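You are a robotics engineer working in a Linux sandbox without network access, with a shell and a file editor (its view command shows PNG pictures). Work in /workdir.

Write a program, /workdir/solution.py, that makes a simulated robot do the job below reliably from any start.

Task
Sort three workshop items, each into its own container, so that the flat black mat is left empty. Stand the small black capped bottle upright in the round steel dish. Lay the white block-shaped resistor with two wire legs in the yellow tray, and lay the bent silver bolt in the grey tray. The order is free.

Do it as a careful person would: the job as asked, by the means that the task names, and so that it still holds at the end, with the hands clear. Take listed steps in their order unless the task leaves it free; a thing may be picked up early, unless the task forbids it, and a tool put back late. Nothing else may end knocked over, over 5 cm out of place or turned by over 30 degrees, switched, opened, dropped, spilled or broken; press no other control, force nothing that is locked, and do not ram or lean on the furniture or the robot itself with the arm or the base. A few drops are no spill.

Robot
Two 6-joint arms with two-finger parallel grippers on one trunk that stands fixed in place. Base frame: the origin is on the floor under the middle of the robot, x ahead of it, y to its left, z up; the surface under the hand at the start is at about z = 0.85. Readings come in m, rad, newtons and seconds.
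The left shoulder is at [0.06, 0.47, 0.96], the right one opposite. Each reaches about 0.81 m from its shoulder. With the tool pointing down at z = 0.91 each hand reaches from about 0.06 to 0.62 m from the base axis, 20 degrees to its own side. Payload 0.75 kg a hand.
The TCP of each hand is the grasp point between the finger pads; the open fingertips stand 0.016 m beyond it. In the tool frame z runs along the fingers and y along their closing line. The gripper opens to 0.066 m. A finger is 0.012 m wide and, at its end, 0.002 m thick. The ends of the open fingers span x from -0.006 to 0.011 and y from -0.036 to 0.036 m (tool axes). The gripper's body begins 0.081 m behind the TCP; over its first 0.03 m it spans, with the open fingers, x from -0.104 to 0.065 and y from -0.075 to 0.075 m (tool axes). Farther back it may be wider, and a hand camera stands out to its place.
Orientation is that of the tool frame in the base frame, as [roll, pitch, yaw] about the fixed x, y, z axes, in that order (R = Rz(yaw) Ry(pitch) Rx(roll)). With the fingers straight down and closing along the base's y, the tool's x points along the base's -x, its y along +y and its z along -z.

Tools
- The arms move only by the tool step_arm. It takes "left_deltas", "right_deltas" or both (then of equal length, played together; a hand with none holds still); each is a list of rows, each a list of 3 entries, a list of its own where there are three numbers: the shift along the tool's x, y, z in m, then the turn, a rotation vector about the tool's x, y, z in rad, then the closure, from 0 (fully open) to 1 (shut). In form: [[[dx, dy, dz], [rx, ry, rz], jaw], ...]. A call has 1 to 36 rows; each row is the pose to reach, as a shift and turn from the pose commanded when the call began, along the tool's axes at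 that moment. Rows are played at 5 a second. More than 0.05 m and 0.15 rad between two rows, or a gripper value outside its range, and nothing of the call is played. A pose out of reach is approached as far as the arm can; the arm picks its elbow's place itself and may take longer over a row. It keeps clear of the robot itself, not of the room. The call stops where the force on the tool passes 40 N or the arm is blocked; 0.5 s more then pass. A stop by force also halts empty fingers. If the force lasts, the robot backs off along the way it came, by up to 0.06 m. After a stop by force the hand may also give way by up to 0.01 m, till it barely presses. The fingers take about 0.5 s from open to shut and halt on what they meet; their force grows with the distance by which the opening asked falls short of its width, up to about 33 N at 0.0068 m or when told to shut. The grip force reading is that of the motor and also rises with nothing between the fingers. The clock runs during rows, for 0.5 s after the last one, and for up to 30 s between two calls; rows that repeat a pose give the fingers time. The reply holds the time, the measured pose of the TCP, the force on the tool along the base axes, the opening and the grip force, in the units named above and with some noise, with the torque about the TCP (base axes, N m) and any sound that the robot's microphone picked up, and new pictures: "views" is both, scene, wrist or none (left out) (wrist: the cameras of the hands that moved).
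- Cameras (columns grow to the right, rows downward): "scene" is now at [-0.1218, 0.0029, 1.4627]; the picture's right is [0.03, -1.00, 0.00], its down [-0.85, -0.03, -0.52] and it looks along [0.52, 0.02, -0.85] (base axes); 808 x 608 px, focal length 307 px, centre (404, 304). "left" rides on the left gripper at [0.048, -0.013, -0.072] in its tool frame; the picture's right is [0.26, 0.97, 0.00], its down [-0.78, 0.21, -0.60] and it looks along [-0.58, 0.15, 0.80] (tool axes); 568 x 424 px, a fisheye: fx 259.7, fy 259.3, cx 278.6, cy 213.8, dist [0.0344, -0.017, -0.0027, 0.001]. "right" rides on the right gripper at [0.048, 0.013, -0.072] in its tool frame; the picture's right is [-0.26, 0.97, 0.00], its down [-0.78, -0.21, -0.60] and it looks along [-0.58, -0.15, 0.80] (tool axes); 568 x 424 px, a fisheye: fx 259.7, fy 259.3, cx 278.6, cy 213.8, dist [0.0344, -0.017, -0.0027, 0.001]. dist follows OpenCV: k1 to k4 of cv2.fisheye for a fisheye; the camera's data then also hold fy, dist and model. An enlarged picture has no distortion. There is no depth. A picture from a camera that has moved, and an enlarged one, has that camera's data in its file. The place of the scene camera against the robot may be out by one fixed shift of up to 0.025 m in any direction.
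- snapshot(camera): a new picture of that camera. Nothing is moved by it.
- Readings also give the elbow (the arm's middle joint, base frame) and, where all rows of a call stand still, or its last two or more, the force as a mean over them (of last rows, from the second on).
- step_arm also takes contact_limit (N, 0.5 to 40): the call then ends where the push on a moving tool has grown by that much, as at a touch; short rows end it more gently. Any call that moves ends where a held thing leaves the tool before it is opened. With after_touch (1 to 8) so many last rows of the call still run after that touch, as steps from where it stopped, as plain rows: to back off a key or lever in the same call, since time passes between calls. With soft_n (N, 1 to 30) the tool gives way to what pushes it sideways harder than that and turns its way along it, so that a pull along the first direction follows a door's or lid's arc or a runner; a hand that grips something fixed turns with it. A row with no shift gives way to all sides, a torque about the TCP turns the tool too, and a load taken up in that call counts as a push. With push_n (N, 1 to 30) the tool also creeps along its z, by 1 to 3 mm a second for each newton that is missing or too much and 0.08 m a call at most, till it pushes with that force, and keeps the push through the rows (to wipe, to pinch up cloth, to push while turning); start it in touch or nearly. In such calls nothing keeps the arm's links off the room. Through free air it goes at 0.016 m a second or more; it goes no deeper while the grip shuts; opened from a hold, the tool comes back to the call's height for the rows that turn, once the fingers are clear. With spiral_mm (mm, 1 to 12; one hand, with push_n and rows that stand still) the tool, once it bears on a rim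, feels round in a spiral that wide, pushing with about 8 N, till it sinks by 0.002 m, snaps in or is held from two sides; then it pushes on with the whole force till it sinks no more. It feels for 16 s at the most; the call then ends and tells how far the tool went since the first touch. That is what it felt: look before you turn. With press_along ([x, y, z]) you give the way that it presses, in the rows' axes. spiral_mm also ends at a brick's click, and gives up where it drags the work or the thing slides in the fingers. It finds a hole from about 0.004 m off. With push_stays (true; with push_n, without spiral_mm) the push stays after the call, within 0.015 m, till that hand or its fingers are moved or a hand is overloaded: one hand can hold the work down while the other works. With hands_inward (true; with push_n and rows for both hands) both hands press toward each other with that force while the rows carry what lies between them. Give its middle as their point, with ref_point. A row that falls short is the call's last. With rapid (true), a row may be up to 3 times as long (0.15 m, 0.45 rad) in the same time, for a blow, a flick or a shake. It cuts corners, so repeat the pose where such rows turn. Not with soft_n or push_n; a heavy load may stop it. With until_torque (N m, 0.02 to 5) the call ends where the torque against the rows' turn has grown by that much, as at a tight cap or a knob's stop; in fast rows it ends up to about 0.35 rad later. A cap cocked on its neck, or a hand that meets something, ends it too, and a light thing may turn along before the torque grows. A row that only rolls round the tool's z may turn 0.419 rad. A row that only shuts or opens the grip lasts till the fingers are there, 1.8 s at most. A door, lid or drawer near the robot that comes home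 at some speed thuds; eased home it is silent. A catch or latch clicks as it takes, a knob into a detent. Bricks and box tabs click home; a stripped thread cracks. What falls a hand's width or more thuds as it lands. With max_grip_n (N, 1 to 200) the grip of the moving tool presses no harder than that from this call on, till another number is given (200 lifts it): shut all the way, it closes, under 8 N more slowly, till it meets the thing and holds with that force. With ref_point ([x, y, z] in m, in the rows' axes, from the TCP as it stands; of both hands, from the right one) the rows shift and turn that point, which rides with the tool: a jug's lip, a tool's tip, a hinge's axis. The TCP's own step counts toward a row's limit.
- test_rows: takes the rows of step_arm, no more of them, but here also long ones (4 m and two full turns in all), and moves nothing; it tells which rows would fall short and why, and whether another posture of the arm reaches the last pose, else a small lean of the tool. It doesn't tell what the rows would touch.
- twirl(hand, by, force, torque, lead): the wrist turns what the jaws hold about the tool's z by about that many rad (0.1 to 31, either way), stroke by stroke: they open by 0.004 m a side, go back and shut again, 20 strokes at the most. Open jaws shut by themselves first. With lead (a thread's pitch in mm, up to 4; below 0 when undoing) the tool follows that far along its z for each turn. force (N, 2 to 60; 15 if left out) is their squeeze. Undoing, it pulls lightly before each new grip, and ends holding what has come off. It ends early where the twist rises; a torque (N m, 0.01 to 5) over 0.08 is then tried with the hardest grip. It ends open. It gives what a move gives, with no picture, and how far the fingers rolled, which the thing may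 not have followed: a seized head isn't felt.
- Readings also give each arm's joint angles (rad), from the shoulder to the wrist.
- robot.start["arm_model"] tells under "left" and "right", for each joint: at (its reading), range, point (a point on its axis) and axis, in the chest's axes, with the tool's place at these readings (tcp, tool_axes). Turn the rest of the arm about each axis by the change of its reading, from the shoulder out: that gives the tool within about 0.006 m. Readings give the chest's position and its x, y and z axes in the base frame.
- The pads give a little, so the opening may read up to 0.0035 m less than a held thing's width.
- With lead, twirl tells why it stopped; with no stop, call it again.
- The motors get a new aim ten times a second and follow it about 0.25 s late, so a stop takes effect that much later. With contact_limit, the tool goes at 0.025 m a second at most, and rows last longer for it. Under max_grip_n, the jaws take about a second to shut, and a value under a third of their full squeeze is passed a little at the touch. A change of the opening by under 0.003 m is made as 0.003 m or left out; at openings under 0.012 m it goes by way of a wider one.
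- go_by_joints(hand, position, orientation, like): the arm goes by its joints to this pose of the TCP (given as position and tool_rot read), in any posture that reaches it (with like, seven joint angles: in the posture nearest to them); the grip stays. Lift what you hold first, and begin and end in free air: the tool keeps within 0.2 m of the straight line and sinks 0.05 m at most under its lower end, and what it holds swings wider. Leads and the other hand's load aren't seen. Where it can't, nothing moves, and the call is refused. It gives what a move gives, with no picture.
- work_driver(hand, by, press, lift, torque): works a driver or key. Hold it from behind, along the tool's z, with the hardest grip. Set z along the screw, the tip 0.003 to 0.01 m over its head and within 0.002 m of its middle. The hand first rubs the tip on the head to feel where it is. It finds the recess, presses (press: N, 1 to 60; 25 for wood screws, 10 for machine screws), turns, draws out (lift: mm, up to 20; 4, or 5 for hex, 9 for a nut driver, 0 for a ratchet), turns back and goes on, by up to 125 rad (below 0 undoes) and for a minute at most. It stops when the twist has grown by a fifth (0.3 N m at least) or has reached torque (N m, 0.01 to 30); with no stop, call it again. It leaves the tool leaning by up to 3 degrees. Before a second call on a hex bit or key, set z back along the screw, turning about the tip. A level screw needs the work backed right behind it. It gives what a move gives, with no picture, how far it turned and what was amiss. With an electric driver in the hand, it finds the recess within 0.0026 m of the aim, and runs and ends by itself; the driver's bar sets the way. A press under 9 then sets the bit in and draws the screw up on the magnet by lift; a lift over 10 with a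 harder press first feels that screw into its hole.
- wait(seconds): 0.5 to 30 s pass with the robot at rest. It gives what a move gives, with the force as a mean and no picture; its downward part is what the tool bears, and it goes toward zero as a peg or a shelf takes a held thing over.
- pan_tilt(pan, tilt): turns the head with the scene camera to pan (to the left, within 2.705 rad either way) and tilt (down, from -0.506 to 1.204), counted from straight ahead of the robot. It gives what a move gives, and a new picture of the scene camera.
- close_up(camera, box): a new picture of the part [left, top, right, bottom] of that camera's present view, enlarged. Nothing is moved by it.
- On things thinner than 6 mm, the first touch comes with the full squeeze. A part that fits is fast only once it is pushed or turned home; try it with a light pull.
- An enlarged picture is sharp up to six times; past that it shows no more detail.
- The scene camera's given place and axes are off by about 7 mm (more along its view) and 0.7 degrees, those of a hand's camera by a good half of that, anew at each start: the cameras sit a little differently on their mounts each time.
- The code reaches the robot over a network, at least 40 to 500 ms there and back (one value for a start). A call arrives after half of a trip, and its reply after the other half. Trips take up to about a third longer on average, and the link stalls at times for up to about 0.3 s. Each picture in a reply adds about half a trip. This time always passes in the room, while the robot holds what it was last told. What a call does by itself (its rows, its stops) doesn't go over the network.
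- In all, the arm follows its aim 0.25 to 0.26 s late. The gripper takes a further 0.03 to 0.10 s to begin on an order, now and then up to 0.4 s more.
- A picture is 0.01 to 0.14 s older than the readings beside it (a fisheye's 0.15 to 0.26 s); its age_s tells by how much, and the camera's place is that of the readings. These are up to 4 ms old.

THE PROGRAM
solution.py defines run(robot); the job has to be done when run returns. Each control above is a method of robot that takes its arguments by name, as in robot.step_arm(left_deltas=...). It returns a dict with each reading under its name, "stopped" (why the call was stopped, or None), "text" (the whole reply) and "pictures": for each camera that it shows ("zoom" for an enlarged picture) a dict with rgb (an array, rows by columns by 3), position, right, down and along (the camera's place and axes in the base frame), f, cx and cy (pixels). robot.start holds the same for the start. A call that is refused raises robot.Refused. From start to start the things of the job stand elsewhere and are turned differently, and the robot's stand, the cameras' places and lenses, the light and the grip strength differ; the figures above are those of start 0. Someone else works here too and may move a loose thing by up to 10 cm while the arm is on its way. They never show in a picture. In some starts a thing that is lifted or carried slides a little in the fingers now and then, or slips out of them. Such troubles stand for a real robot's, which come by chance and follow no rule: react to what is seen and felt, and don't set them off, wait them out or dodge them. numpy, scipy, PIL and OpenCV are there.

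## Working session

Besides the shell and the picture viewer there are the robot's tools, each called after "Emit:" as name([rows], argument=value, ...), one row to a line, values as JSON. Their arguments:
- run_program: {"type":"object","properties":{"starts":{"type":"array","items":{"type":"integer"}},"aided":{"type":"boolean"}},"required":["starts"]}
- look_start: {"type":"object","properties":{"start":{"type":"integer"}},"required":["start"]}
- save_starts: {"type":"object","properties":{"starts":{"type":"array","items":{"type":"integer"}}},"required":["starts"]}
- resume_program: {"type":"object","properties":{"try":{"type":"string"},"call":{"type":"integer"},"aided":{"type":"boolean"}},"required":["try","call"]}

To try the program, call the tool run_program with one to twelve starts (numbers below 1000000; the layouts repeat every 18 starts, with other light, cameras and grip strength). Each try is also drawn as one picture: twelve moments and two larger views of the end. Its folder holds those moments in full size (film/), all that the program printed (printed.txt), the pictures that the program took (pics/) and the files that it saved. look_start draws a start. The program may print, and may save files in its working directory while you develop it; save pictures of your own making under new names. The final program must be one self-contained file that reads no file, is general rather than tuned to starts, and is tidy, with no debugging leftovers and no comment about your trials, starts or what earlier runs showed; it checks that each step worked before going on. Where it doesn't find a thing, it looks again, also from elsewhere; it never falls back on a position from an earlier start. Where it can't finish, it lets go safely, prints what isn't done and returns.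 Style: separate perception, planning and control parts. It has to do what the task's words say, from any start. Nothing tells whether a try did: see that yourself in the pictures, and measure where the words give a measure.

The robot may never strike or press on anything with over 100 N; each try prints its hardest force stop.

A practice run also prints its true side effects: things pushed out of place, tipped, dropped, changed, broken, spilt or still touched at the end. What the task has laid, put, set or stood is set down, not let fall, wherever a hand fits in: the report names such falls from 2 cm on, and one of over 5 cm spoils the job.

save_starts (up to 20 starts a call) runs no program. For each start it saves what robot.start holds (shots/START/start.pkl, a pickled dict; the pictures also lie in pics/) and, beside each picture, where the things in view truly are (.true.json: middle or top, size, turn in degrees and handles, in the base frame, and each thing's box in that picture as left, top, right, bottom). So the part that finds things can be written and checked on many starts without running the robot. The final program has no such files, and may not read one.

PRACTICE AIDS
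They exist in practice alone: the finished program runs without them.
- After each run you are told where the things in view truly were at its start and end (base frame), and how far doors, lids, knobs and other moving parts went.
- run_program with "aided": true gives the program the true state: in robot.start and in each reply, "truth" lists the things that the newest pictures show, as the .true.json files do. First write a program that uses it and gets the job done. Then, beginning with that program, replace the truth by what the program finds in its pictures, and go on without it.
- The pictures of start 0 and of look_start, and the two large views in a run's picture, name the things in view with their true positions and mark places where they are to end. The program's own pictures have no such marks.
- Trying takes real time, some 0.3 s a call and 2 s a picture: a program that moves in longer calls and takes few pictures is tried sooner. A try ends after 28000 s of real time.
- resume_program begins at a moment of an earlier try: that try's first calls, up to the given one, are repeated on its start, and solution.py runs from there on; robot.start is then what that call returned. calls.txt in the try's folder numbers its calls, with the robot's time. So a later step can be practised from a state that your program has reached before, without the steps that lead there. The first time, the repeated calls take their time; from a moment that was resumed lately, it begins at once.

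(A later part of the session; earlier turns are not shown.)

View /tmp/a.png

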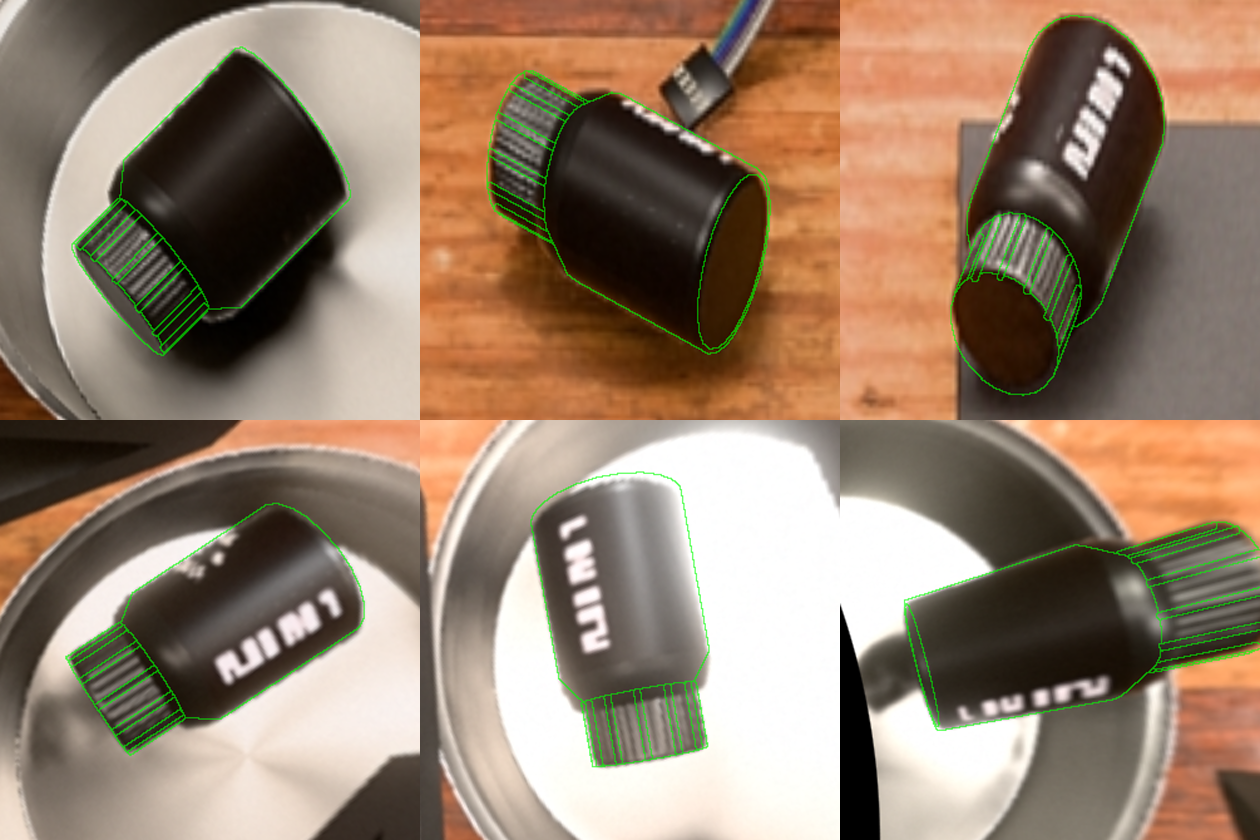

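```bash
cd /workdir; ls; wc -l src/*.py; cat build.sh; cat src/p0_head.py src/p1_cam.py src/p2_shape.py
```

```text
build.sh
dev
pics
runs
shots
solution.py
src
src_v1
src_v2
start0
tab.py
  101 src/p0_head.py
  173 src/p1_cam.py
  307 src/p2_shape.py
  121 src/p3_calib.py
   96 src/p4_map.py
  186 src/p5_scene.py
  231 src/p6_plan.py
  187 src/p7_ctl.py
  209 src/p8_task.py
 1611 total
#!/bin/bash
cd /workdir; cat src/p*.py > solution.py; [ "$1" = dev ] && cat dev/rec.py >> solution.py; python -c "import ast;ast.parse(open('solution.py').read())"; wc -l solution.py
"""Clear the black mat: bottle into the steel dish, resistor into the yellow tray, bolt into the grey tray.

Perception  The head camera maps the bench from above and finds things by their outlines. Each hand
            picture is matched to the wood grain of that map, which tells where the fingers truly are.
Planning    Chooses the hand, the grasp and the way of setting down within the arms' reach.
Control     Moves the arms, making up for the friction of their joints.
Task        Pick, carry, set down and check, with a fresh look before every step.

Lengths are in metres, angles in radians. Unless said otherwise, places are in the frame of the map.
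"""
import copy
import functools
import itertools
from contextlib import contextmanager
from dataclasses import dataclass, replace

import cv2
import numpy as np
from scipy.optimize import least_squares
from scipy.spatial import ConvexHull
from scipy.spatial.transform import Rotation

BENCH_Z = 0.85
UP = np.array([0.0, 0.0, 1.0])
TOOL_DOWN = np.diag([-1.0, 1.0, -1.0])
FULL_OPENING = 0.066
FINGERTIP = np.array([0.0037, 0.0, 0.016])


class Trouble(Exception):
    """A step did not work; the job goes on from a fresh look at the bench."""


def turn(vector):
    return Rotation.from_rotvec(vector).as_matrix()


def turn_vector(matrix):
    return Rotation.from_matrix(matrix).as_rotvec()


def yawed(angle):
    return turn(angle * UP)


def pitched(angle):
    return turn([0.0, angle, 0.0])


def wrap(angle, period=2 * np.pi):
    return (angle + period / 2) % period - period / 2


def ramp(values, zero, one):
    return np.clip((values - zero) / (one - zero), 0, 1).astype(np.float32)


def length(vector):
    return float(np.linalg.norm(vector))


@dataclass(frozen=True, eq=False)
class Pose:
    """A frame: its origin p and its axes as the columns of R."""
    p: np.ndarray
    R: np.ndarray

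    @staticmethod
    def flat(x, y, z, yaw=0.0):
        return Pose(np.array([x, y, z], float), yawed(yaw))

    @property
    def yaw(self):
        return float(np.arctan2(self.R[1, 0], self.R[0, 0]))

    def __matmul__(self, other):
        return Pose(self.p + self.R @ other.p, self.R @ other.R)

    def inverse(self):
        return Pose(-self.R.T @ self.p, self.R.T)

    def apply(self, points):
        return np.asarray(points) @ self.R.T + self.p

    def shifted(self, shift):
        return Pose(self.p + shift, self.R)

    def raised(self, height):
        return self.shifted(height * UP)

    def nudged(self, step):
        """Shifted by step[:3] and turned about its own origin by step[3:], both in outer axes."""
        return Pose(self.p + step[:3], turn(step[3:]) @ self.R)

    def distance(self, other):
        return length(other.p - self.p)

    def angle(self, other):
        return length(turn_vector(other.R @ self.R.T))


# ---------------------------------------------------------------------------------------------------
# Perception: cameras and colours
# ---------------------------------------------------------------------------------------------------

FISHEYE_FIELD = 1.08


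class Grid:
    """A square-pixel raster on a level plane; rows run along x, columns along y."""

    def __init__(self, centre, half, pitch, z):
        self.count = 2 * np.ceil(np.broadcast_to(half, 2) / pitch).astype(int) + 1
        self.origin = np.asarray(centre[:2], float) - (self.count // 2) * pitch
        self.pitch, self.z = pitch, z

    def finer(self, times):
        """The same area with each cell split so many times both ways."""
        other = copy.copy(self)
        other.count, other.pitch = self.count * times, self.pitch / times
        other.origin = self.origin - (self.pitch - other.pitch) / 2
        return other

    def shrink(self, image):
        """An image of a finer grid, averaged over this one's cells."""
        return cv2.resize(image, tuple(self.count[::-1]), interpolation=cv2.INTER_AREA)

    def points(self):
        rows, columns = np.indices(self.count)
        return self.to_world(np.stack([columns, rows], -1))

    def to_world(self, pixels):
        xy = self.origin + np.asarray(pixels)[..., ::-1] * self.pitch
        return np.concatenate([xy, np.full_like(xy[..., :1], self.z)], -1)

    def to_pixels(self, points):
        return ((np.asarray(points)[..., :2] - self.origin) / self.pitch)[..., ::-1]


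class View:
    """A picture with its camera model (pinhole or fisheye) and a mask of the pixels that show the room."""

    def __init__(self, picture):
        self.rgb = picture["rgb"]
        axes = np.array([picture["right"], picture["down"], picture["along"]]).T
        self.pose = Pose(np.array(picture["position"], float), Rotation.from_matrix(axes).as_matrix())
        self.focal = np.array([picture["f"], picture.get("fy", picture["f"])], float)
        self.centre = np.array([picture["cx"], picture["cy"]], float)
        self.fisheye = picture.get("dist")
        self.clear = np.ones(self.rgb.shape[:2], np.uint8)
        if self.fisheye is not None:
            off_axis = np.linalg.norm((np.indices(self.clear.shape[::-1]).T - self.centre) / self.focal, axis=-1)
            self.clear[off_axis > FISHEYE_FIELD] = 0

    def at(self, pose):
        other = copy.copy(self)
        other.pose = pose
        return other

    def covered_by(self, parts, margin=0):
        """The mask of the pixels that the convex parts hide, widened by so many pixels."""
        mask = np.zeros_like(self.clear)
        for part in parts:
            pixels = np.clip(self.project(part), -4000, 4000)
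            cv2.fillConvexPoly(mask, cv2.convexHull(np.rint(pixels).astype(np.int32)), 1)
        return grow(mask, margin) if margin else mask

    def without(self, parts, margin=2):
        other = copy.copy(self)
        other.clear = self.clear & ~self.covered_by(parts, margin)
        return other

    def project(self, points):
        local = (np.asarray(points) - self.pose.p) @ self.pose.R
        if self.fisheye is None:
            return local[..., :2] / np.maximum(local[..., 2:], 1e-6) * self.focal + self.centre
        off_axis = np.maximum(np.linalg.norm(local[..., :2], axis=-1, keepdims=True), 1e-9)
        angle = np.minimum(np.arctan2(off_axis, local[..., 2:]), 1.6)
        stretch = np.polyval([*self.fisheye[::-1], 1.0], angle * angle)
        return local[..., :2] / off_axis * angle * stretch * self.focal + self.centre

    def sample(self, image, points):
        """The values of an image of this view's size at the pixels that show a raster of points."""
        return cv2.remap(image, self.project(points).astype(np.float32), None, cv2.INTER_LINEAR).astype(np.float32)

    def onto_plane(self, points, z):
        """Where the points appear on the level plane at height z, seen from this camera."""
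        rays = np.asarray(points) - self.pose.p
        return self.pose.p + rays * ((z - self.pose.p[2]) / np.minimum(rays[..., 2:], -1e-3))

    def from_above(self, grid):
        """The picture laid onto the grid, and the mask of what it shows there."""
        points = grid.points()
        pixels = self.project(points).astype(np.float32)
        middle = points[len(points) // 2, points.shape[1] // 2]
        blur = 0.4 * grid.pitch * self.focal[0] / length(middle - self.pose.p)
        source = cv2.GaussianBlur(self.rgb, (0, 0), blur) if blur > 0.6 else self.rgb
        return (cv2.remap(source, pixels, None, cv2.INTER_LINEAR).astype(np.float32),
                cv2.remap(self.clear, pixels, None, cv2.INTER_NEAREST).astype(np.float32))


def stitch(views):
    """One wide view out of equally enlarged parts of the same camera's picture."""
    whole = copy.copy(views[0])
    whole.centre = np.max([view.centre for view in views], axis=0)
    size = np.max([whole.centre - view.centre + view.rgb.shape[1::-1] for view in views], axis=0).astype(int)
    total, weight = np.zeros((size[1], size[0], 3), np.float32), np.zeros((size[1], size[0]), np.float32)
    for view in views:
        scale = whole.focal / view.focal
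        warp = np.c_[np.diag(scale), whole.centre - scale * view.centre]
        inward = cv2.distanceTransform(np.pad(view.clear, 1), cv2.DIST_L1, 3)[1:-1, 1:-1] - 0.99
        share = cv2.warpAffine(inward, warp, tuple(size)) ** 2
        total += share[..., None] * cv2.warpAffine(view.rgb, warp, tuple(size), flags=cv2.INTER_CUBIC,
                                                   borderMode=cv2.BORDER_REPLICATE)
        weight += share
    whole.rgb = np.rint(total / np.maximum(weight, 1e-9)[..., None]).astype(np.uint8)
    whole.clear = (weight > 0).astype(np.uint8)
    return whole


def disc(radius):
    size = 2 * max(1, round(radius)) + 1
    return cv2.getStructuringElement(cv2.MORPH_ELLIPSE, (size, size))


def grow(mask, pixels):
    return cv2.dilate(mask, disc(pixels))


def warmth(rgb):
    return (rgb[..., 0] - rgb[..., 2]) / (rgb.max(-1) + 12)


def hue(rgb):
    """0 for red, 1 for yellow."""
    return (rgb[..., 1] - rgb[..., 2]) / np.maximum(rgb[..., 0] - rgb[..., 2], 8)


def saturation(rgb):
    return (rgb.max(-1) - rgb.min(-1)) / (rgb.max(-1) + 12)


def neutral(rgb):
    return ramp(saturation(rgb), 0.33, 0.2)


def dark_neutral(rgb):
    return np.maximum(neutral(rgb) * ramp(rgb[..., 1], 175, 145), ramp(rgb.max(-1), 60, 35))


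def light_neutral(rgb):
    return neutral(rgb) * (0.7 * ramp(rgb[..., 1], 15, 35) + 0.3 * ramp(rgb[..., 1], 90, 140))


def yellow(rgb):
    return ramp(hue(rgb), 0.52, 0.64) * ramp(warmth(rgb), 0.2, 0.33)


def wood(rgb, least_warmth=0.25):
    return (warmth(rgb) > least_warmth) & (hue(rgb) < 0.64) & (rgb[..., 0] > 65)


def pallor(rgb):
    return rgb.min(-1) / 255


def white(rgb):
    return ramp(rgb.min(-1), 90, 180) * ramp(saturation(rgb), 0.36, 0.14)


def black(rgb):
    return ramp(np.log(rgb.max(-1) + 1), np.log(130), np.log(30))


# ---------------------------------------------------------------------------------------------------
# Perception: the things of the job
# ---------------------------------------------------------------------------------------------------

def block(size_x, size_y, bottom, top, corner=0.0):
    """Corner points of an upright block whose upright edges are rounded."""
    angles = np.linspace(0, 2 * np.pi, 24, endpoint=False) + np.pi / 24
    round_ = np.c_[np.cos(angles), np.sin(angles)]
    ring = np.sign(round_) * (np.array([size_x, size_y]) / 2 - corner) + corner * round_
    return np.vstack([np.c_[ring, np.full(len(ring), z)] for z in (bottom, top)])


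def rod(start, end, radius):
    """Points on the two rims of a round rod."""
    start, end = np.array(start, float), np.array(end, float)
    across = np.linalg.svd([end - start])[2][1:]
    angles = np.linspace(0, 2 * np.pi, 20, endpoint=False)
    ring = radius * np.c_[np.cos(angles), np.sin(angles)] @ across
    return np.vstack([start + ring, end + ring])


def cylinder(radius, bottom, top):
    return block(2 * radius, 2 * radius, bottom, top, radius)


def filled(part, steps=5):
    """The part's points, and more along the lines from its first half to its second."""
    return np.linspace(*np.split(part, 2), steps).reshape(-1, 3)


@dataclass(eq=False)
class Shape:
    """A thing at rest, as convex parts in a frame whose origin lies on its support."""
    parts: list
    colour: object         # picture -> 0..1, high on the thing and low around it
    period: float          # turn after which it looks the same; 0 for a round thing
    border: float          # width of the surroundings that it is compared with
    sure: float            # score from which a match counts
    slim: float = 0.0      # patches of its colour that are wider than this are background
    glints: bool = False   # it is told by how much its colour varies from point to point
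    faces: list = None     # the parts that show its colour, if not all do
    details: tuple = ()    # parts whose edges are matched as well
    sites: tuple = ()      # places for the fingers, which close along a site's y
    bite: float = 0.0      # how far the fingertips go past a site
    cant: float = 0.0      # how far the line between the fingers may well be out of level
    proper: Pose = Pose.flat(0, 0, 0)    # where the frame of the proper shape has got to, if the thing has fallen

    @property
    def fallen(self):
        return self.proper.R[2, 2] < 0.99

    def points(self):
        return np.vstack([filled(part) for part in self.parts])

    def height(self):
        return max(part[:, 2].max() for part in self.parts)

    @property
    def radius(self):
        return max(np.linalg.norm(part[:, :2], axis=1).max() for part in self.parts)


@dataclass
class Sighting:
    shape: Shape
    pose: Pose
    score: float

    @property
    def parts(self):
        return [self.pose.apply(part) for part in self.shape.parts]

    @property
    def certainty(self):
        return self.score / self.shape.sure


@dataclass(eq=False)
class Holder:
    """The mat or a container: things rest on its floor, a block whose top is the floor's surface."""
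    name: str
    shape: Shape
    floor: np.ndarray
    mouth: np.ndarray = None   # the inner edge of its rim

    @property
    def floor_z(self):
        return BENCH_Z + self.floor[:, 2].max()

    @property
    def depth(self):
        return self.shape.height - self.floor[:, 2].max()


@dataclass(eq=False)
class Item:
    """A thing to be sorted; its first shape is the one in which it stands or lies at the start."""
    name: str
    shapes: tuple
    home: Holder
    width: float           # between the fingers
    opening: float         # of the fingers as they come down around it


MAT_SIZE, MAT_EDGE_ROUNDING = np.array([0.14, 0.118, 0.009]), 0.0005
MAT_BLOCK = block(*MAT_SIZE[:2], 0, MAT_SIZE[2])
MAT = Holder("black mat", Shape([MAT_BLOCK], dark_neutral, np.pi, 0.012, 0.35), MAT_BLOCK)

TRAY_BLOCK = block(0.1, 0.07, 0, 0.02, 0.005)
TRAY_FLOOR, TRAY_MOUTH = (block(0.094, 0.064, z, z, 0.003) for z in (0.002, 0.02))
YELLOW_TRAY = Holder("yellow tray", Shape([TRAY_BLOCK], yellow, np.pi, 0.008, 0.4), TRAY_FLOOR, TRAY_MOUTH)
GREY_TRAY = Holder("grey tray", Shape([TRAY_BLOCK], light_neutral, np.pi, 0.008, 0.5), TRAY_FLOOR, TRAY_MOUTH)
DISH = Holder("steel dish", Shape([cylinder(0.074, 0, 0.042)], light_neutral, 0, 0.01, 0.45,
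                                  faces=[cylinder(0.074, 0.04, 0.042)]),
              cylinder(0.056, 0.014, 0.014), cylinder(0.069, 0.042, 0.042))
CONTAINERS = (DISH, YELLOW_TRAY, GREY_TRAY)
HOLDERS = (*CONTAINERS, MAT)


def bottle_shapes():
    """The bottle standing, lying flat, leaning on something with its cap or its foot up, and upside down."""
    radius, height, neck, cap_radius = 0.018, 0.059, 0.044, 0.0137
    body = np.vstack([cylinder(radius, 0, 0.037), cylinder(0.013, 0, neck)])
    cap = cylinder(cap_radius, neck, height)
    ends = [cylinder(radius - 0.001, 0, 0), cylinder(cap_radius, height, height)]
    ribs = [rod(rim, rim + (height - neck) * UP, 0.0006) for rim in cap[:24:2] * [0.96, 0.96, 1]]
    shapes = []
    for tilt in np.radians([0, 90, 62, 76, 104, 118, 180]):
        axes, on_end = pitched(tilt), np.sin(tilt) < 0.1
        proper = Pose(np.array([-axes[0, 2] * height / 2, 0, -np.min(np.vstack([body, cap]) @ axes[2])]), axes)
        if on_end:
            sites = [Pose.flat(0, 0, 0.018 + 0.01 * (tilt > 0), yaw) for yaw in np.arange(12) * np.pi / 12]
        else:
            sites = [proper @ Pose(up * UP, pitched(-np.pi / 2)) for up in (0.022, 0.029)]
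        shapes.append(Shape([proper.apply(body), proper.apply(cap)], black, 0 if on_end else 2 * np.pi, 0.005, 0.3,
                            slim=0.06, details=tuple(map(proper.apply, (body, cap, *ends, *ribs))), sites=tuple(sites),
                            bite=0 if on_end else 0.011, cant=0 if on_end else 0.22, proper=proper))
    return tuple(shapes)


def resistor_shapes():
    legs = rod((-0.0325, 0, 0.002), (0.0325, 0, 0.002), 0.0006)
    return (Shape([block(0.023, 0.009, 0, 0.009), legs], white, np.pi, 0.004, 0.3, slim=0.02,
                  faces=[block(0.023, 0.009, 0.007, 0.009), legs], sites=(Pose.flat(0, 0, 0.0015),), cant=0.11),)


def bolt_shapes():
    """The bolt lying on either side."""
    radius, shapes = 0.0038, []
    for side in (1, -1):
        plain, bend, thread = np.array([[-0.0335, -0.013, radius], [0.003, 0.014, radius],
                                        [0.0325, -0.013, radius]]) * [side, 1, 1]
        legs = [(end - bend) / length(end - bend) for end in (plain, thread)]
        sites = tuple(Pose.flat(*(bend + 0.018 * leg)[:2], 0, np.arctan2(leg[1], leg[0])) for leg in legs)
        shapes.append(Shape([rod(bend, plain, radius), rod(bend, thread, radius)], pallor, 2 * np.pi, 0.005, 0.3,
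                            glints=True, faces=[rod(bend, end, radius + 0.001) for end in (plain, thread)],
                            sites=sites, cant=0.11))
    return tuple(shapes)


BOTTLE = Item("bottle", bottle_shapes(), DISH, 0.036, 0.062)
BOLT = Item("bolt", bolt_shapes(), GREY_TRAY, 0.0075, 0.024)
RESISTOR = Item("resistor", resistor_shapes(), YELLOW_TRAY, 0.009, 0.026)
ITEMS = (BOTTLE, BOLT, RESISTOR)


@functools.cache
def finger_parts(opening):
    """The two fingers in the tool frame; each is given by its section at three heights."""
    sections = ((0.016, (-0.0015, 0.009), (0.0, 0.0022)), (-0.012, (-0.0115, 0.0145), (0.0024, 0.014)),
                (-0.07, (-0.036, 0.027), (0.005, 0.044)))
    corners = np.array([list(itertools.product(xs, ys, [z])) for z, xs, ys in sections])
    finger = np.vstack([np.linspace(a, b, 8).reshape(-1, 3) for a, b in itertools.pairwise(corners)])
    return [(finger + [0, opening / 2, 0]) * [1, side, 1] for side in (-1, 1)]


GRIPPER_BODY = np.array(list(itertools.product(np.linspace(-0.104, 0.075, 8), np.linspace(-0.075, 0.075, 7),
                                               (-0.081, -0.111))))


@functools.cache
def gripper_points(opening):
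    return np.vstack([*finger_parts(opening), GRIPPER_BODY])


# ---------------------------------------------------------------------------------------------------
# Perception: finding things by their outlines
# ---------------------------------------------------------------------------------------------------

def painted(view, layers, grid):
    """Convex parts, each in its shade and over the ones before, as the view would show them laid onto the grid."""
    image = np.zeros(grid.count, np.uint8)
    for part, shade in layers:
        pixels = grid.to_pixels(view.onto_plane(part, grid.z))
        cv2.fillConvexPoly(image, cv2.convexHull(np.rint(pixels * 16).astype(np.int32)), shade, shift=4)
    return image.astype(np.float32)


def edge_field(image, faint):
    """The direction of the edge at each point, as a vector at twice its angle; short for faint edges."""
    down, right = np.gradient(cv2.GaussianBlur(image, (0, 0), 1))
    return np.dstack([right ** 2 - down ** 2, 2 * right * down]) / (right ** 2 + down ** 2 + faint ** 2)[..., None]


def correlate(image, stencil):
    return cv2.matchTemplate(image, stencil, cv2.TM_CCORR)


def colour_scores(view, shape, poses, field, stencil):
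    """For each pose, shifted all over the field: the shape's colour inside its outline less that around it."""
    rgb, clear = view.from_above(field)
    colour = shape.colour(rgb) * clear
    if shape.slim:
        patch = disc(shape.slim / 2 / field.pitch)
        colour = np.maximum(colour - cv2.dilate(cv2.erode(colour + 1 - clear, patch) * clear, patch), 0)
    if shape.glints:
        clear = cv2.erode(clear, disc(0.0022 / field.pitch))
        smooth = cv2.GaussianBlur(colour, (0, 0), 0.0004 / field.pitch)
        colour = ramp(cv2.morphologyEx(smooth, cv2.MORPH_GRADIENT, disc(0.0017 / field.pitch)), 0.09, 0.27) * clear

    def mean_under(mask):
        seen = correlate(clear, mask) / mask.sum()
        return correlate(colour, mask) / mask.sum() / np.maximum(seen, 0.3), seen

    scores = []
    for pose in poses:
        layers = [(pose.apply(part), 1) for part in shape.faces or shape.parts]
        inside = stencil.shrink(painted(view, layers, stencil.finer(3)))
        around = grow(inside, shape.border / field.pitch) - inside
        (within, seen), (without, seen_around) = mean_under(inside), mean_under(around)
        scores.append((within - without) * ramp(np.minimum(seen, seen_around), 0.15, 0.35))
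    return np.array(scores)


def edge_scores(view, shape, poses, field, stencil):
    """For each pose, shifted all over the field: how well the edges in view run along those of the details."""
    times = round(field.pitch / 0.0006)
    rgb, clear = view.from_above(field.finer(times))
    edges = field.shrink(edge_field(np.log(rgb.max(-1) + 20), 0.06) * clear[..., None])
    clear, scores = field.shrink(clear), []
    for pose in poses:
        layers = [(pose.apply(part), 1 + min(index, 4)) for index, part in enumerate(shape.details)]
        layers.sort(key=lambda layer: -length(layer[0].mean(0) - view.pose.p))
        wanted = stencil.shrink(edge_field(painted(view, layers, stencil.finer(times)), 0.2))
        weight = np.sum(wanted ** 2, -1)
        scores.append(correlate(edges, wanted) / np.maximum(correlate(clear, weight), 0.7 * weight.sum()))
    return np.array(scores)


def peak_offset(before, middle, after):
    """Where a parabola through three neighbouring values has its top, from the middle one."""
    return np.clip(0.5 * (after - before) / np.maximum(2 * middle - before - after, 1e-9), -0.5, 0.5)


EDGE_SHARE = 0.75


def match_outline(view, shape, centre, half, yaws, pitch):
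    """The best places for the shape within half of the centre, one after the other."""
    z, poses = centre[2] + shape.height / 2, [Pose.flat(*centre, yaw) for yaw in yaws]
    corners = np.vstack([view.onto_plane(pose.apply(np.vstack(shape.parts)), z) for pose in poses])
    stencil = Grid(centre, np.minimum(np.abs(corners - centre)[:, :2].max(0), 0.15) + shape.border, pitch, z)
    search = Grid(centre, half, pitch, centre[2])
    field = Grid(centre, (search.count // 2 + stencil.count // 2 - 0.5) * pitch, pitch, z)
    scores = colour_scores(view, shape, poses, field, stencil)
    if shape.details:
        scores += EDGE_SHARE * (edge_scores(view, shape, poses, field, stencil) - scores)
    padded = np.pad(scores, 1, mode="reflect" if min(scores.shape) > 1 else "edge")
    while scores.max() > 0:
        index = np.array(np.unravel_index(scores.argmax(), scores.shape))
        exact = index + [peak_offset(*(padded[tuple(index + 1 + k * axis)] for k in (-1, 0, 1)))
                         for axis in np.eye(3, dtype=int)]
        yaw = np.interp(exact[0], np.arange(len(yaws)), yaws)
        yield Sighting(shape, Pose.flat(*search.to_world(exact[:0:-1]), yaw), float(scores.max()))
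        apart = np.linalg.norm(search.points() - search.to_world(index[:0:-1]), axis=-1)
        scores[:, apart < 0.7 * shape.radius] = 0


def match_near(view, sighting, half=0.003, turn_step=0.02):
    """The best match of the same shape close to a sighting."""
    shape = sighting.shape
    yaws = sighting.pose.yaw + turn_step * np.arange(-3, 4) if shape.period else [0.0]
    matches = match_outline(view, shape, sighting.pose.p, half, yaws, np.clip(shape.radius / 70, 0.0005, 0.001))
    return next(matches, replace(sighting, score=0.0))


def sharpen(view, sighting):
    """The same thing, placed as exactly as the view allows."""
    return match_near(view, match_near(view, sighting, 0.012, 0.06))


def candidates(view, shape, centre, half, count=3):
    """The best sightings of the shape, resting at the centre's height and within half of it."""
    yaws = np.arange(0, shape.period, 0.13) if shape.period else [0.0]
    rough = match_outline(view, shape, np.asarray(centre, float), half, yaws,
                          np.clip(shape.radius / 24, 0.0012, 0.004))
    return [sharpen(view, sighting) for sighting in itertools.islice(rough, count) if sighting.certainty > 0.6]


def surest(sightings):
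    """The best of the sightings, or None if it isn't good enough."""
    best = max(sightings, key=lambda sighting: sighting.certainty, default=None)
    return best if best and best.certainty >= 1 else None
```

```bash
cd /workdir; cat src/p3_calib.py src/p4_map.py src/p5_scene.py
```

```text
# ---------------------------------------------------------------------------------------------------
# Perception: where the cameras truly are
# ---------------------------------------------------------------------------------------------------

def refit(view, points, pixels, directions, prior, spread):
    """Moves the camera till the points meet their pixels, each along its direction (scaled by 1 / noise).

    spread is how far the camera may lie from the prior pose: a shift and a turn. Returns the moved view
    and the points' misses in units of their noise.
    """
    unit = np.repeat(spread, 3)

    def misses(step):
        return np.sum((view.at(prior.nudged(step * unit)).project(points) - pixels) * directions, axis=1)

    def cost(step):
        miss = misses(step)
        return np.r_[np.sign(miss) * 2 * np.sqrt(np.log1p(miss ** 2 / 4)), step]

    start = np.r_[view.pose.p - prior.p, turn_vector(view.pose.R @ prior.R.T)] / unit
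    step = least_squares(cost, start + 1e-3, diff_step=1e-3, max_nfev=40).x
    return view.at(prior.nudged(step * unit)), np.abs(misses(step))


def find_edges(view, edges, reach):
    """Points along straight edges, the pixels where the picture brightens most across them, and the normals.

    An edge is its two ends and a point on its dark side.
    """
    found = []
    red = cv2.GaussianBlur(view.rgb[..., 0].astype(np.float32), (0, 0), 0.7)
    across, along = np.arange(-reach, reach + 0.5, 0.5), np.arange(-2, 3)
    for start, end, dark in edges:
        points = start + np.linspace(0.08, 0.92, 20)[:, None] * (end - start)
        pixels = view.project(points)
        tangent = view.project(points + 0.01 * (end - start)) - pixels
        tangent /= np.linalg.norm(tangent, axis=1, keepdims=True)
        normal = tangent[:, ::-1] * [1, -1]
        normal *= np.sign(np.sum((pixels - view.project(dark)) * normal))
        probes = (pixels[:, None, None] + across[:, None, None] * normal[:, None, None]
                  + along[:, None] * tangent[:, None, None])
        profile = cv2.remap(red, probes.reshape(len(points), -1, 2).astype(np.float32), None, cv2.INTER_LINEAR,
                            borderMode=cv2.BORDER_REPLICATE).reshape(probes.shape[:3]).mean(2)
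        rise = np.gradient(profile, axis=1)
        darkness = ramp(np.maximum.accumulate(profile, axis=1), 255, 60)
        rows, best = np.arange(len(points)), (rise * darkness)[:, 1:-1].argmax(1) + 1
        best = np.clip(best + np.array([rise[rows, np.clip(best + k, 0, len(across) - 1)]
                                        for k in range(-2, 3)]).argmax(0) - 2, 1, len(across) - 2)
        offset = across[best] + 0.5 * peak_offset(*(rise[rows, best + k] for k in (-1, 0, 1)))
        clear = rise[rows, best] > 2.5
        found.append((points[clear], (pixels + offset[:, None] * normal)[clear], normal[clear]))
    return [np.vstack(column) for column in zip(*found)]


def fit_to_edges(view, edges, spread, reach):
    """The view with its camera moved so that known edges fall into place, and the share of them that do."""
    prior = view.pose
    for search, noise in ((reach, reach / 4), (reach / 2, 1.0), (3, 0.4)):
        points, pixels, normals = find_edges(view, edges, search)
        view, misses = refit(view, points, pixels, normals / noise, prior, spread)
    return view, np.sum(misses < 2.5) / (20 * len(edges))


def true_head_view(view, mat):
    """Corrects the head camera's height and tilt by the known size of the mat."""
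    edges, half = [], MAT_SIZE / 2 - [MAT_EDGE_ROUNDING, 0, 0]
    for outward in np.array([[1, 0, 0], [0, 1, 0], [-1, 0, 0], [0, -1, 0]]):
        middle, along = outward * half, np.cross(UP, outward) * half
        if (view.pose.p - mat.apply(middle)) @ mat.R @ outward < 0:
            middle = middle + MAT_SIZE * UP
        edges.append(mat.apply([middle - along, middle + along, middle - 0.02 * outward]))
    fitted, share = fit_to_edges(view, edges, (0.03, 0.025), 14)
    if share < 0.5:
        return view
    twist = yawed(turn_vector(view.pose.R @ fitted.pose.R.T)[2])
    return view.at(Pose(np.r_[view.pose.p[:2], fitted.pose.p[2]], twist @ fitted.pose.R))


def finger_edges(opening):
    """The straight edges near the two fingertips, in the tool frame."""
    edges = []
    for side in (-1, 1):
        front, back, back_root, outer, outer_root = (np.array(
            [[8.64, -0.11, 16], [-1.21, -0.11, 16], [-11.13, 2.62, -12], [8.64, 1.86, 16], [12.68, 10.61, -4]]
        ) / 1000 + [0, opening / 2, 0]) * [1, side, 1]
        dark = (front + back + back_root + outer_root) / 4
        edges += [(front, back, dark), (back, back_root, dark), (outer, outer_root, dark)]
    return edges


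def fit_mount(view, opening):
    """Where a hand camera sits on its tool, from a view of the fingers placed in the tool frame; or None."""
    edges = finger_edges(opening)
    points = np.vstack([np.linspace(start, end, 10)[1:-1] for start, end, _ in edges])
    normals = []
    for start, end, dark in map(view.project, map(np.array, edges)):
        normal = (end - start)[::-1] * [1, -1] / length(end - start)
        normals += [normal * np.sign((start - dark) @ normal)] * 8
    shifts = np.array(list(itertools.product(np.linspace(-0.009, 0.009, 19), repeat=3)))
    pixels = view.project(points - shifts[:, None])
    darkness = ramp(cv2.GaussianBlur(view.rgb.max(2).astype(np.float32), (0, 0), 1.5), 150, 70)
    inner, outer = (cv2.remap(darkness, (pixels + step * np.array(normals)).astype(np.float32), None,
                              cv2.INTER_LINEAR, borderMode=cv2.BORDER_REPLICATE) for step in (-4, 4))
    rough = view.at(view.pose.shifted(shifts[(inner - outer).mean(1).argmax()]))
    fitted, share = fit_to_edges(rough, edges, (0.004, 0.006), 10)
    return fitted.pose if share > 0.65 else None


def without_gripper(view, opening):
    """A hand camera's view, placed in the tool frame, less the fingers and the corners that they come from."""
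    other = copy.copy(view)
    other.clear = view.clear.copy()
    rows, columns = view.clear.shape
    for finger, column in zip(finger_parts(opening), (0, columns)):
        pixels = np.vstack([view.project(finger[finger[:, 2] > -0.062]), [column, rows]])
        outline = cv2.convexHull(np.rint(pixels).astype(np.int32))
        cv2.fillConvexPoly(other.clear, outline, 0)
        cv2.polylines(other.clear, [outline], True, 0, 5)
    return other


def grain(view, grid):
    """The wood's pattern on the grid with even contrast, zero off the wood, and the mask of the wood."""
    rgb, clear = view.from_above(grid)
    mask = cv2.morphologyEx(wood(rgb, 0.17).astype(np.float32), cv2.MORPH_CLOSE, np.ones((3, 3)))
    mask = cv2.erode(mask * clear, np.ones((5, 5)))

    def smooth(values, sigma):
        return (cv2.GaussianBlur(values * mask, (0, 0), sigma)
                / np.maximum(cv2.GaussianBlur(mask, (0, 0), sigma), 1e-3))

    shade = np.log(np.maximum(rgb @ np.float32([1, 2, -1.5]), 0) + 30)    # less blue: less glare
    detail = smooth(shade, 0.9) - smooth(shade, 4)
    return mask * detail / np.sqrt(smooth(detail ** 2, 8) + 1e-4), mask


class BenchMap:
    """The bench top as the head camera sees it; places other views by their wood grain."""

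    def __init__(self, view):
        self.view = view

    def _correlations(self, view, pitch, reach):
        """Patches of wood: their places as the view has them, and how well they match the map when shifted."""
        half, shifts = 16, round(reach / pitch)
        foot = view.pose.p + 0.04 * view.pose.R[:, 2]
        span = np.clip(1.8 * (view.pose.p[2] - BENCH_Z), 0.2, 0.32)
        grid = Grid(foot, span, pitch, BENCH_Z)
        seen, mask = grain(view, grid)
        known, known_mask = grain(self.view, Grid(foot, (grid.count // 2 + shifts - 0.5) * pitch, pitch, BENCH_Z))
        places, scores = [], []
        for row, column in itertools.product(*(range(half, count - half, 20) for count in grid.count)):
            patch = np.s_[row - half:row + half + 1, column - half:column + half + 1]
            window = np.s_[row - half:row + half + 1 + 2 * shifts, column - half:column + half + 1 + 2 * shifts]
            if mask[patch].mean() > 0.6 and known_mask[window].mean() > 0.4:
                places.append(grid.to_world((column, row)))
                scores.append(cv2.matchTemplate(known[window], seen[patch], cv2.TM_CCORR)
                              / (np.sum(seen[patch] ** 2) + 0.2 * seen[patch].size))
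        return np.array(places), np.array(scores)

    def _search(self, view, spread):
        """Among poses that fit the best matches of a few patches, the one that suits all patches best."""
        pitch = np.clip(0.009 * (view.pose.p[2] - BENCH_Z), 0.0012, 0.002)
        places, scores = self._correlations(view, pitch, 0.042)
        if len(places) < 8:
            return view
        count, middle, unit = len(places), scores.shape[1] // 2, np.repeat(spread, 3)
        rays = (places - view.pose.p) @ view.pose.R
        slopes = np.stack([view.at(moved := view.pose.nudged(1e-3 * step)).onto_plane(moved.apply(rays), BENCH_Z)
                           - places for step in np.diag(unit)], -1)[:, :2] / (1e-3 * pitch)
        peaks = np.array(np.unravel_index(scores.reshape(count, -1).argmax(1), scores.shape[1:])).T - middle
        chance = np.maximum(scores.max((1, 2)), 0.01) ** 3
        chosen = np.random.default_rng(0).choice(count, (4000, 3), p=chance / chance.sum())
        system, wanted = slopes[chosen].reshape(-1, 6, 6), peaks[chosen].reshape(-1, 6, 1)
        steps = np.linalg.solve(system.transpose(0, 2, 1) @ system + np.eye(6),
                                system.transpose(0, 2, 1) @ wanted)[..., 0]
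        cells = np.rint(np.einsum("pij,hj->ihp", slopes, steps)).astype(int) + middle + 1
        tolerant = np.pad([grow(score, 1) for score in scores], ((0, 0), (1, 1), (1, 1)))
        support = tolerant[(np.arange(count), *np.clip(cells, 0, 2 * middle + 2))].sum(1)
        return view.at(view.pose.nudged(steps[np.argmax(support - 0.1 * np.sum(steps ** 2, 1))] * unit))

    def _polish(self, view, prior, spread, pitch, reach):
        """Fits the pose to the patches' best matches; also gives the share of the patches that agree with it."""
        points, pixels, directions = [], [], []
        places, scores = self._correlations(view, pitch, reach)
        for place, score in zip(places, scores):
            row, column = np.unravel_index(score.argmax(), score.shape)
            if score.max() < 0.3 or min(row, column) == 0 or max(row, column) == len(score) - 1:
                continue
            near = score[row - 1:row + 2, column - 1:column + 2]
            mixed = (near[2, 2] + near[0, 0] - near[0, 2] - near[2, 0]) / 4
            bends, axes = np.linalg.eigh(-np.array([[np.diff(near[:, 1], 2)[0], mixed],
                                                    [mixed, np.diff(near[1], 2)[0]]]))
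            if bends[0] < 0.004:
                continue
            slope = np.array([near[2, 1] - near[0, 1], near[1, 2] - near[1, 0]]) / 2
            shift = np.array([row, column]) - len(score) // 2 + np.clip(axes @ (slope @ axes / bends), -1, 1)
            pixel = view.project(place)
            to_cells = np.linalg.inv((view.project(place + pitch * np.eye(3)[:2]) - pixel).T)
            for bend, axis in zip(bends, axes.T):
                points.append(place + np.r_[shift * pitch, 0])
                pixels.append(pixel)
                directions.append(axis @ to_cells * min(3.0, 8 * np.sqrt(bend)))
        if len(points) < 12:
            return view, 0
        view, misses = refit(view, np.array(points), np.array(pixels), np.array(directions), prior, spread)
        return view, np.sum(misses.reshape(-1, 2).max(1) < 2) / np.clip(len(places), 16, 70)

    def place(self, view, spread):
        """The view with its camera where it truly is, or None; spread tells how far off it may be."""
        prior = view.pose
        view = self._search(view, spread)
        for pitch, reach in ((0.0016, 0.008), (0.0011, 0.004)):
            view, agreeing = self._polish(view, prior, spread, pitch, reach)
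        return view if agreeing > 0.42 else None


# ---------------------------------------------------------------------------------------------------
# Perception: what lies where
# ---------------------------------------------------------------------------------------------------

WORK_CENTRE, WORK_HALF = np.array([0.39, 0.02, BENCH_Z]), np.array([0.24, 0.54])


def inside(part, points):
    """How far the points lie inside the convex part's outline as seen from above; below 0 outside."""
    walls = ConvexHull(part[:, :2]).equations
    return -(np.atleast_2d(points)[:, :2] @ walls[:, :2].T + walls[:, 2]).max(1)


def follow(view, sighting):
    """The thing found again near its last known place, or None."""
    return surest([sharpen(view, sighting)])


def has_moved(view, last):
    """Whether a view from above a container's last known place shows it gone from there."""
    in_place = match_near(view, last).score
    best = surest(candidates(view, last.shape, last.pose.p, 0.1, count=1))
    return in_place < 0.2 or bool(best and best.score > in_place + 0.2 and best.pose.distance(last.pose) > 0.012)


def shows_well(view, sighting):
    """Whether the camera is high enough above the thing for its outline to be matched."""
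    return view.pose.p[2] - sighting.pose.p[2] > 1.75 * sighting.shape.height


class Scene:
    """The mat, the containers and the items, as they were last seen."""

    def __init__(self, view):
        self.first = self.view = view
        self.seen = dict.fromkeys((*HOLDERS, *ITEMS))
        self.witnessed = {}    # what a hand camera has seen from close by
        self.doubts = []       # items, each with a place where a hand camera has not found it
        self.update(view)

    def update(self, view):
        """Takes in a new picture from the head camera."""
        self.view, before = view, dict(self.seen)
        for thing, last in before.items():
            again = last and follow(self.unobstructed(view, thing), last)
            self.seen[thing] = again if again and again.score > 0.85 * last.score else None
        for thing, last in before.items():
            found = self.seen[thing] or self._find(thing)
            covered = thing in HOLDERS and last and (not found or found.score < 0.75 * last.score)
            self.seen[thing] = last if covered else found

    def _find(self, thing):
        sightings = self._search(thing, self.view, WORK_CENTRE, WORK_HALF)
        if known := self.witnessed.get(thing):
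            sightings.append(replace(known, score=known.shape.sure + match_near(self.view, known).score))
        return surest(sightings)

    def spot(self, thing, view, centre, half):
        """Looks for the thing in a hand camera's view; the head's picture helps to tell look-alikes apart."""
        sightings = [sighting for sighting in self._search(thing, view, centre, half) if sighting.certainty >= 1]
        return max(sightings, key=lambda sighting: sighting.score + match_near(self.view, sighting).score, default=None)

    def _search(self, thing, view, centre, half):
        """Sightings within half of the centre. An item may rest on the mat, in any container or on the bench."""
        if thing in HOLDERS:
            return candidates(view, thing.shape, centre, half)
        view, sightings = self.unobstructed(view, thing), []
        for holder in (*filter(self.seen.get, HOLDERS), None):
            middle, reach = (self.seen[holder].pose.p, holder.shape.radius) if holder else (centre, half)
            low = np.maximum(centre[:2] - half, middle[:2] - reach)
            high = np.minimum(centre[:2] + half, middle[:2] + reach)
            if np.all(low < high):
                place = np.r_[(low + high) / 2, holder.floor_z if holder else BENCH_Z]
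                sightings += [self._discounted(thing, sighting, holder) for shape in thing.shapes
                              for sighting in candidates(view, shape, place, (high - low) / 2)
                              if self.holder_at(sighting.pose.p) is holder]
        return sightings

    def _discounted(self, item, sighting, holder):
        """Off the mat only what is new counts, and a place counts less each time the item wasn't there."""
        score = sighting.score
        if holder is not MAT:
            score -= match_near(self.unobstructed(self.first, item), sighting).score
        misses = sum(other is item and length(place - sighting.pose.p) < 0.015 for other, place in self.doubts)
        return replace(sighting, score=score * 0.7 ** misses)

    def witness(self, thing, sighting):
        self.seen[thing] = self.witnessed[thing] = sighting

    def forget(self, thing):
        self.seen[thing] = self.witnessed[thing] = None

    def doubt(self, item):
        self.doubts.append((item, self.seen[item].pose.p))
        self.forget(item)

    def unobstructed(self, view, thing):
        """For an item: the view less the other items and the walls of the containers that are deeper than it."""
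        if thing in HOLDERS:
            return view
        view = view.without(self.parts_except(thing), 4)
        for holder in filter(self.seen.get, CONTAINERS):
            seen = self.seen[holder]
            if holder.shape.height > thing.shapes[0].height:
                floor = view.covered_by([self.floor(holder)]) & view.covered_by([seen.pose.apply(holder.mouth)])
                view.clear &= ~grow(view.covered_by(seen.parts) & ~floor, 2)
        return view

    def floor(self, holder):
        return self.seen[holder].pose.apply(holder.floor)

    def holder_at(self, point):
        """The container or mat under the point; None on the bare bench."""
        return next((holder for holder in filter(self.seen.get, HOLDERS) if inside(self.floor(holder), point) > 0), None)

    def is_bench(self, points):
        """Whether the head camera sees wood at most of the points."""
        return wood(self.view.sample(self.view.rgb, points[None])).mean() > 0.8

    def is_home(self, item):
        sighting = self.seen[item]
        return bool(sighting and self.holder_at(sighting.pose.p) is item.home and not sighting.shape.fallen
                    and inside(self.floor(item.home), np.vstack(sighting.parts)).min() > -0.003)

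    def parts_of(self, things):
        return [part for thing in things if self.seen[thing] for part in self.seen[thing].parts]

    def parts_except(self, item):
        return self.parts_of(other for other in ITEMS if other is not item)

    def strange(self):
        """The mask of what else the head camera sees: all but wood on the bench, dark parts in the yellow tray."""
        view = self.view
        rgb = cv2.GaussianBlur(view.rgb, (0, 0), 1).astype(np.float32)
        mask = ~wood(rgb) & (view.covered_by(self.parts_of(HOLDERS), 4) == 0) & (view.clear > 0)
        if tray := self.seen[YELLOW_TRAY]:
            mouth, floor = (view.covered_by([tray.pose.apply(part)]) > 0 for part in (TRAY_MOUTH, TRAY_FLOOR))
            dark = mouth & (rgb[..., 0] < np.where(floor, 0.72, 0.45) * np.median(rgb[mouth & floor, 0]))
            mask |= cv2.morphologyEx(dark.astype(np.uint8), cv2.MORPH_CLOSE, disc(3)) > 0
        return mask & (view.covered_by(self.parts_of(ITEMS), 4) == 0)


class Terrain:
    """The heights of all that stands on the bench besides one item, for keeping clear of it."""

    def __init__(self, scene, item):
        self.grid = Grid(WORK_CENTRE, WORK_HALF + 0.1, 0.002, BENCH_Z)
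        self.known = np.full(self.grid.count, BENCH_Z, np.float32)
        for holder in filter(scene.seen.get, HOLDERS):
            self._fill(*scene.seen[holder].parts)
            for level in np.linspace(holder.mouth, holder.floor, 5) if holder in CONTAINERS else ():
                self._fill(scene.seen[holder].pose.apply(level))
        for part in scene.parts_except(item):
            self._fill(part)
        heights = self.known + self._clutter(scene)
        self.widened = np.dstack([heights, *(grow(heights, cells) for cells in (1, 2, 3, 4, 7))])

    def _fill(self, part):
        outline = cv2.convexHull(np.rint(self.grid.to_pixels(part) * 16).astype(np.int32))
        cv2.fillConvexPoly(self.known, outline, float(part[:, 2].max()), shift=4)

    def _clutter(self, scene):
        """How tall anything unknown may be at each place, by what it hides from the head camera."""
        strange, points, step = scene.strange().astype(np.float32), self.grid.points(), 0.002
        points[..., 2] = self.known
        solid, height = np.ones(self.grid.count, bool), np.zeros(self.grid.count, np.float32)
        for rise in np.arange(step, 0.06, step):
            solid &= scene.view.sample(strange, points + rise * UP) > 0.5
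            height += step * solid
        return height

    def _gaps(self, points):
        """How far the points stay above all things, as these are widened more and more."""
        cells = np.clip(np.rint(self.grid.to_pixels(points))[:, ::-1].astype(int), 0, self.grid.count - 1)
        return np.min(points[:, 2:] - self.widened[tuple(cells.T)], axis=0)

    def clearance(self, points):
        """How far the points stay above everything that is within a finger's width of them."""
        return self._gaps(points)[-1]

    def crowding(self, points):
        """The cost of the points coming near anything that is higher than they are."""
        depths = np.maximum(-self._gaps(points) - 0.0005, 0)
        return (depths[0] / 0.003) ** 2 + ramp(depths[1:-1], 0, 0.004) @ [1.2, 0.6, 0.3, 0.15]
```

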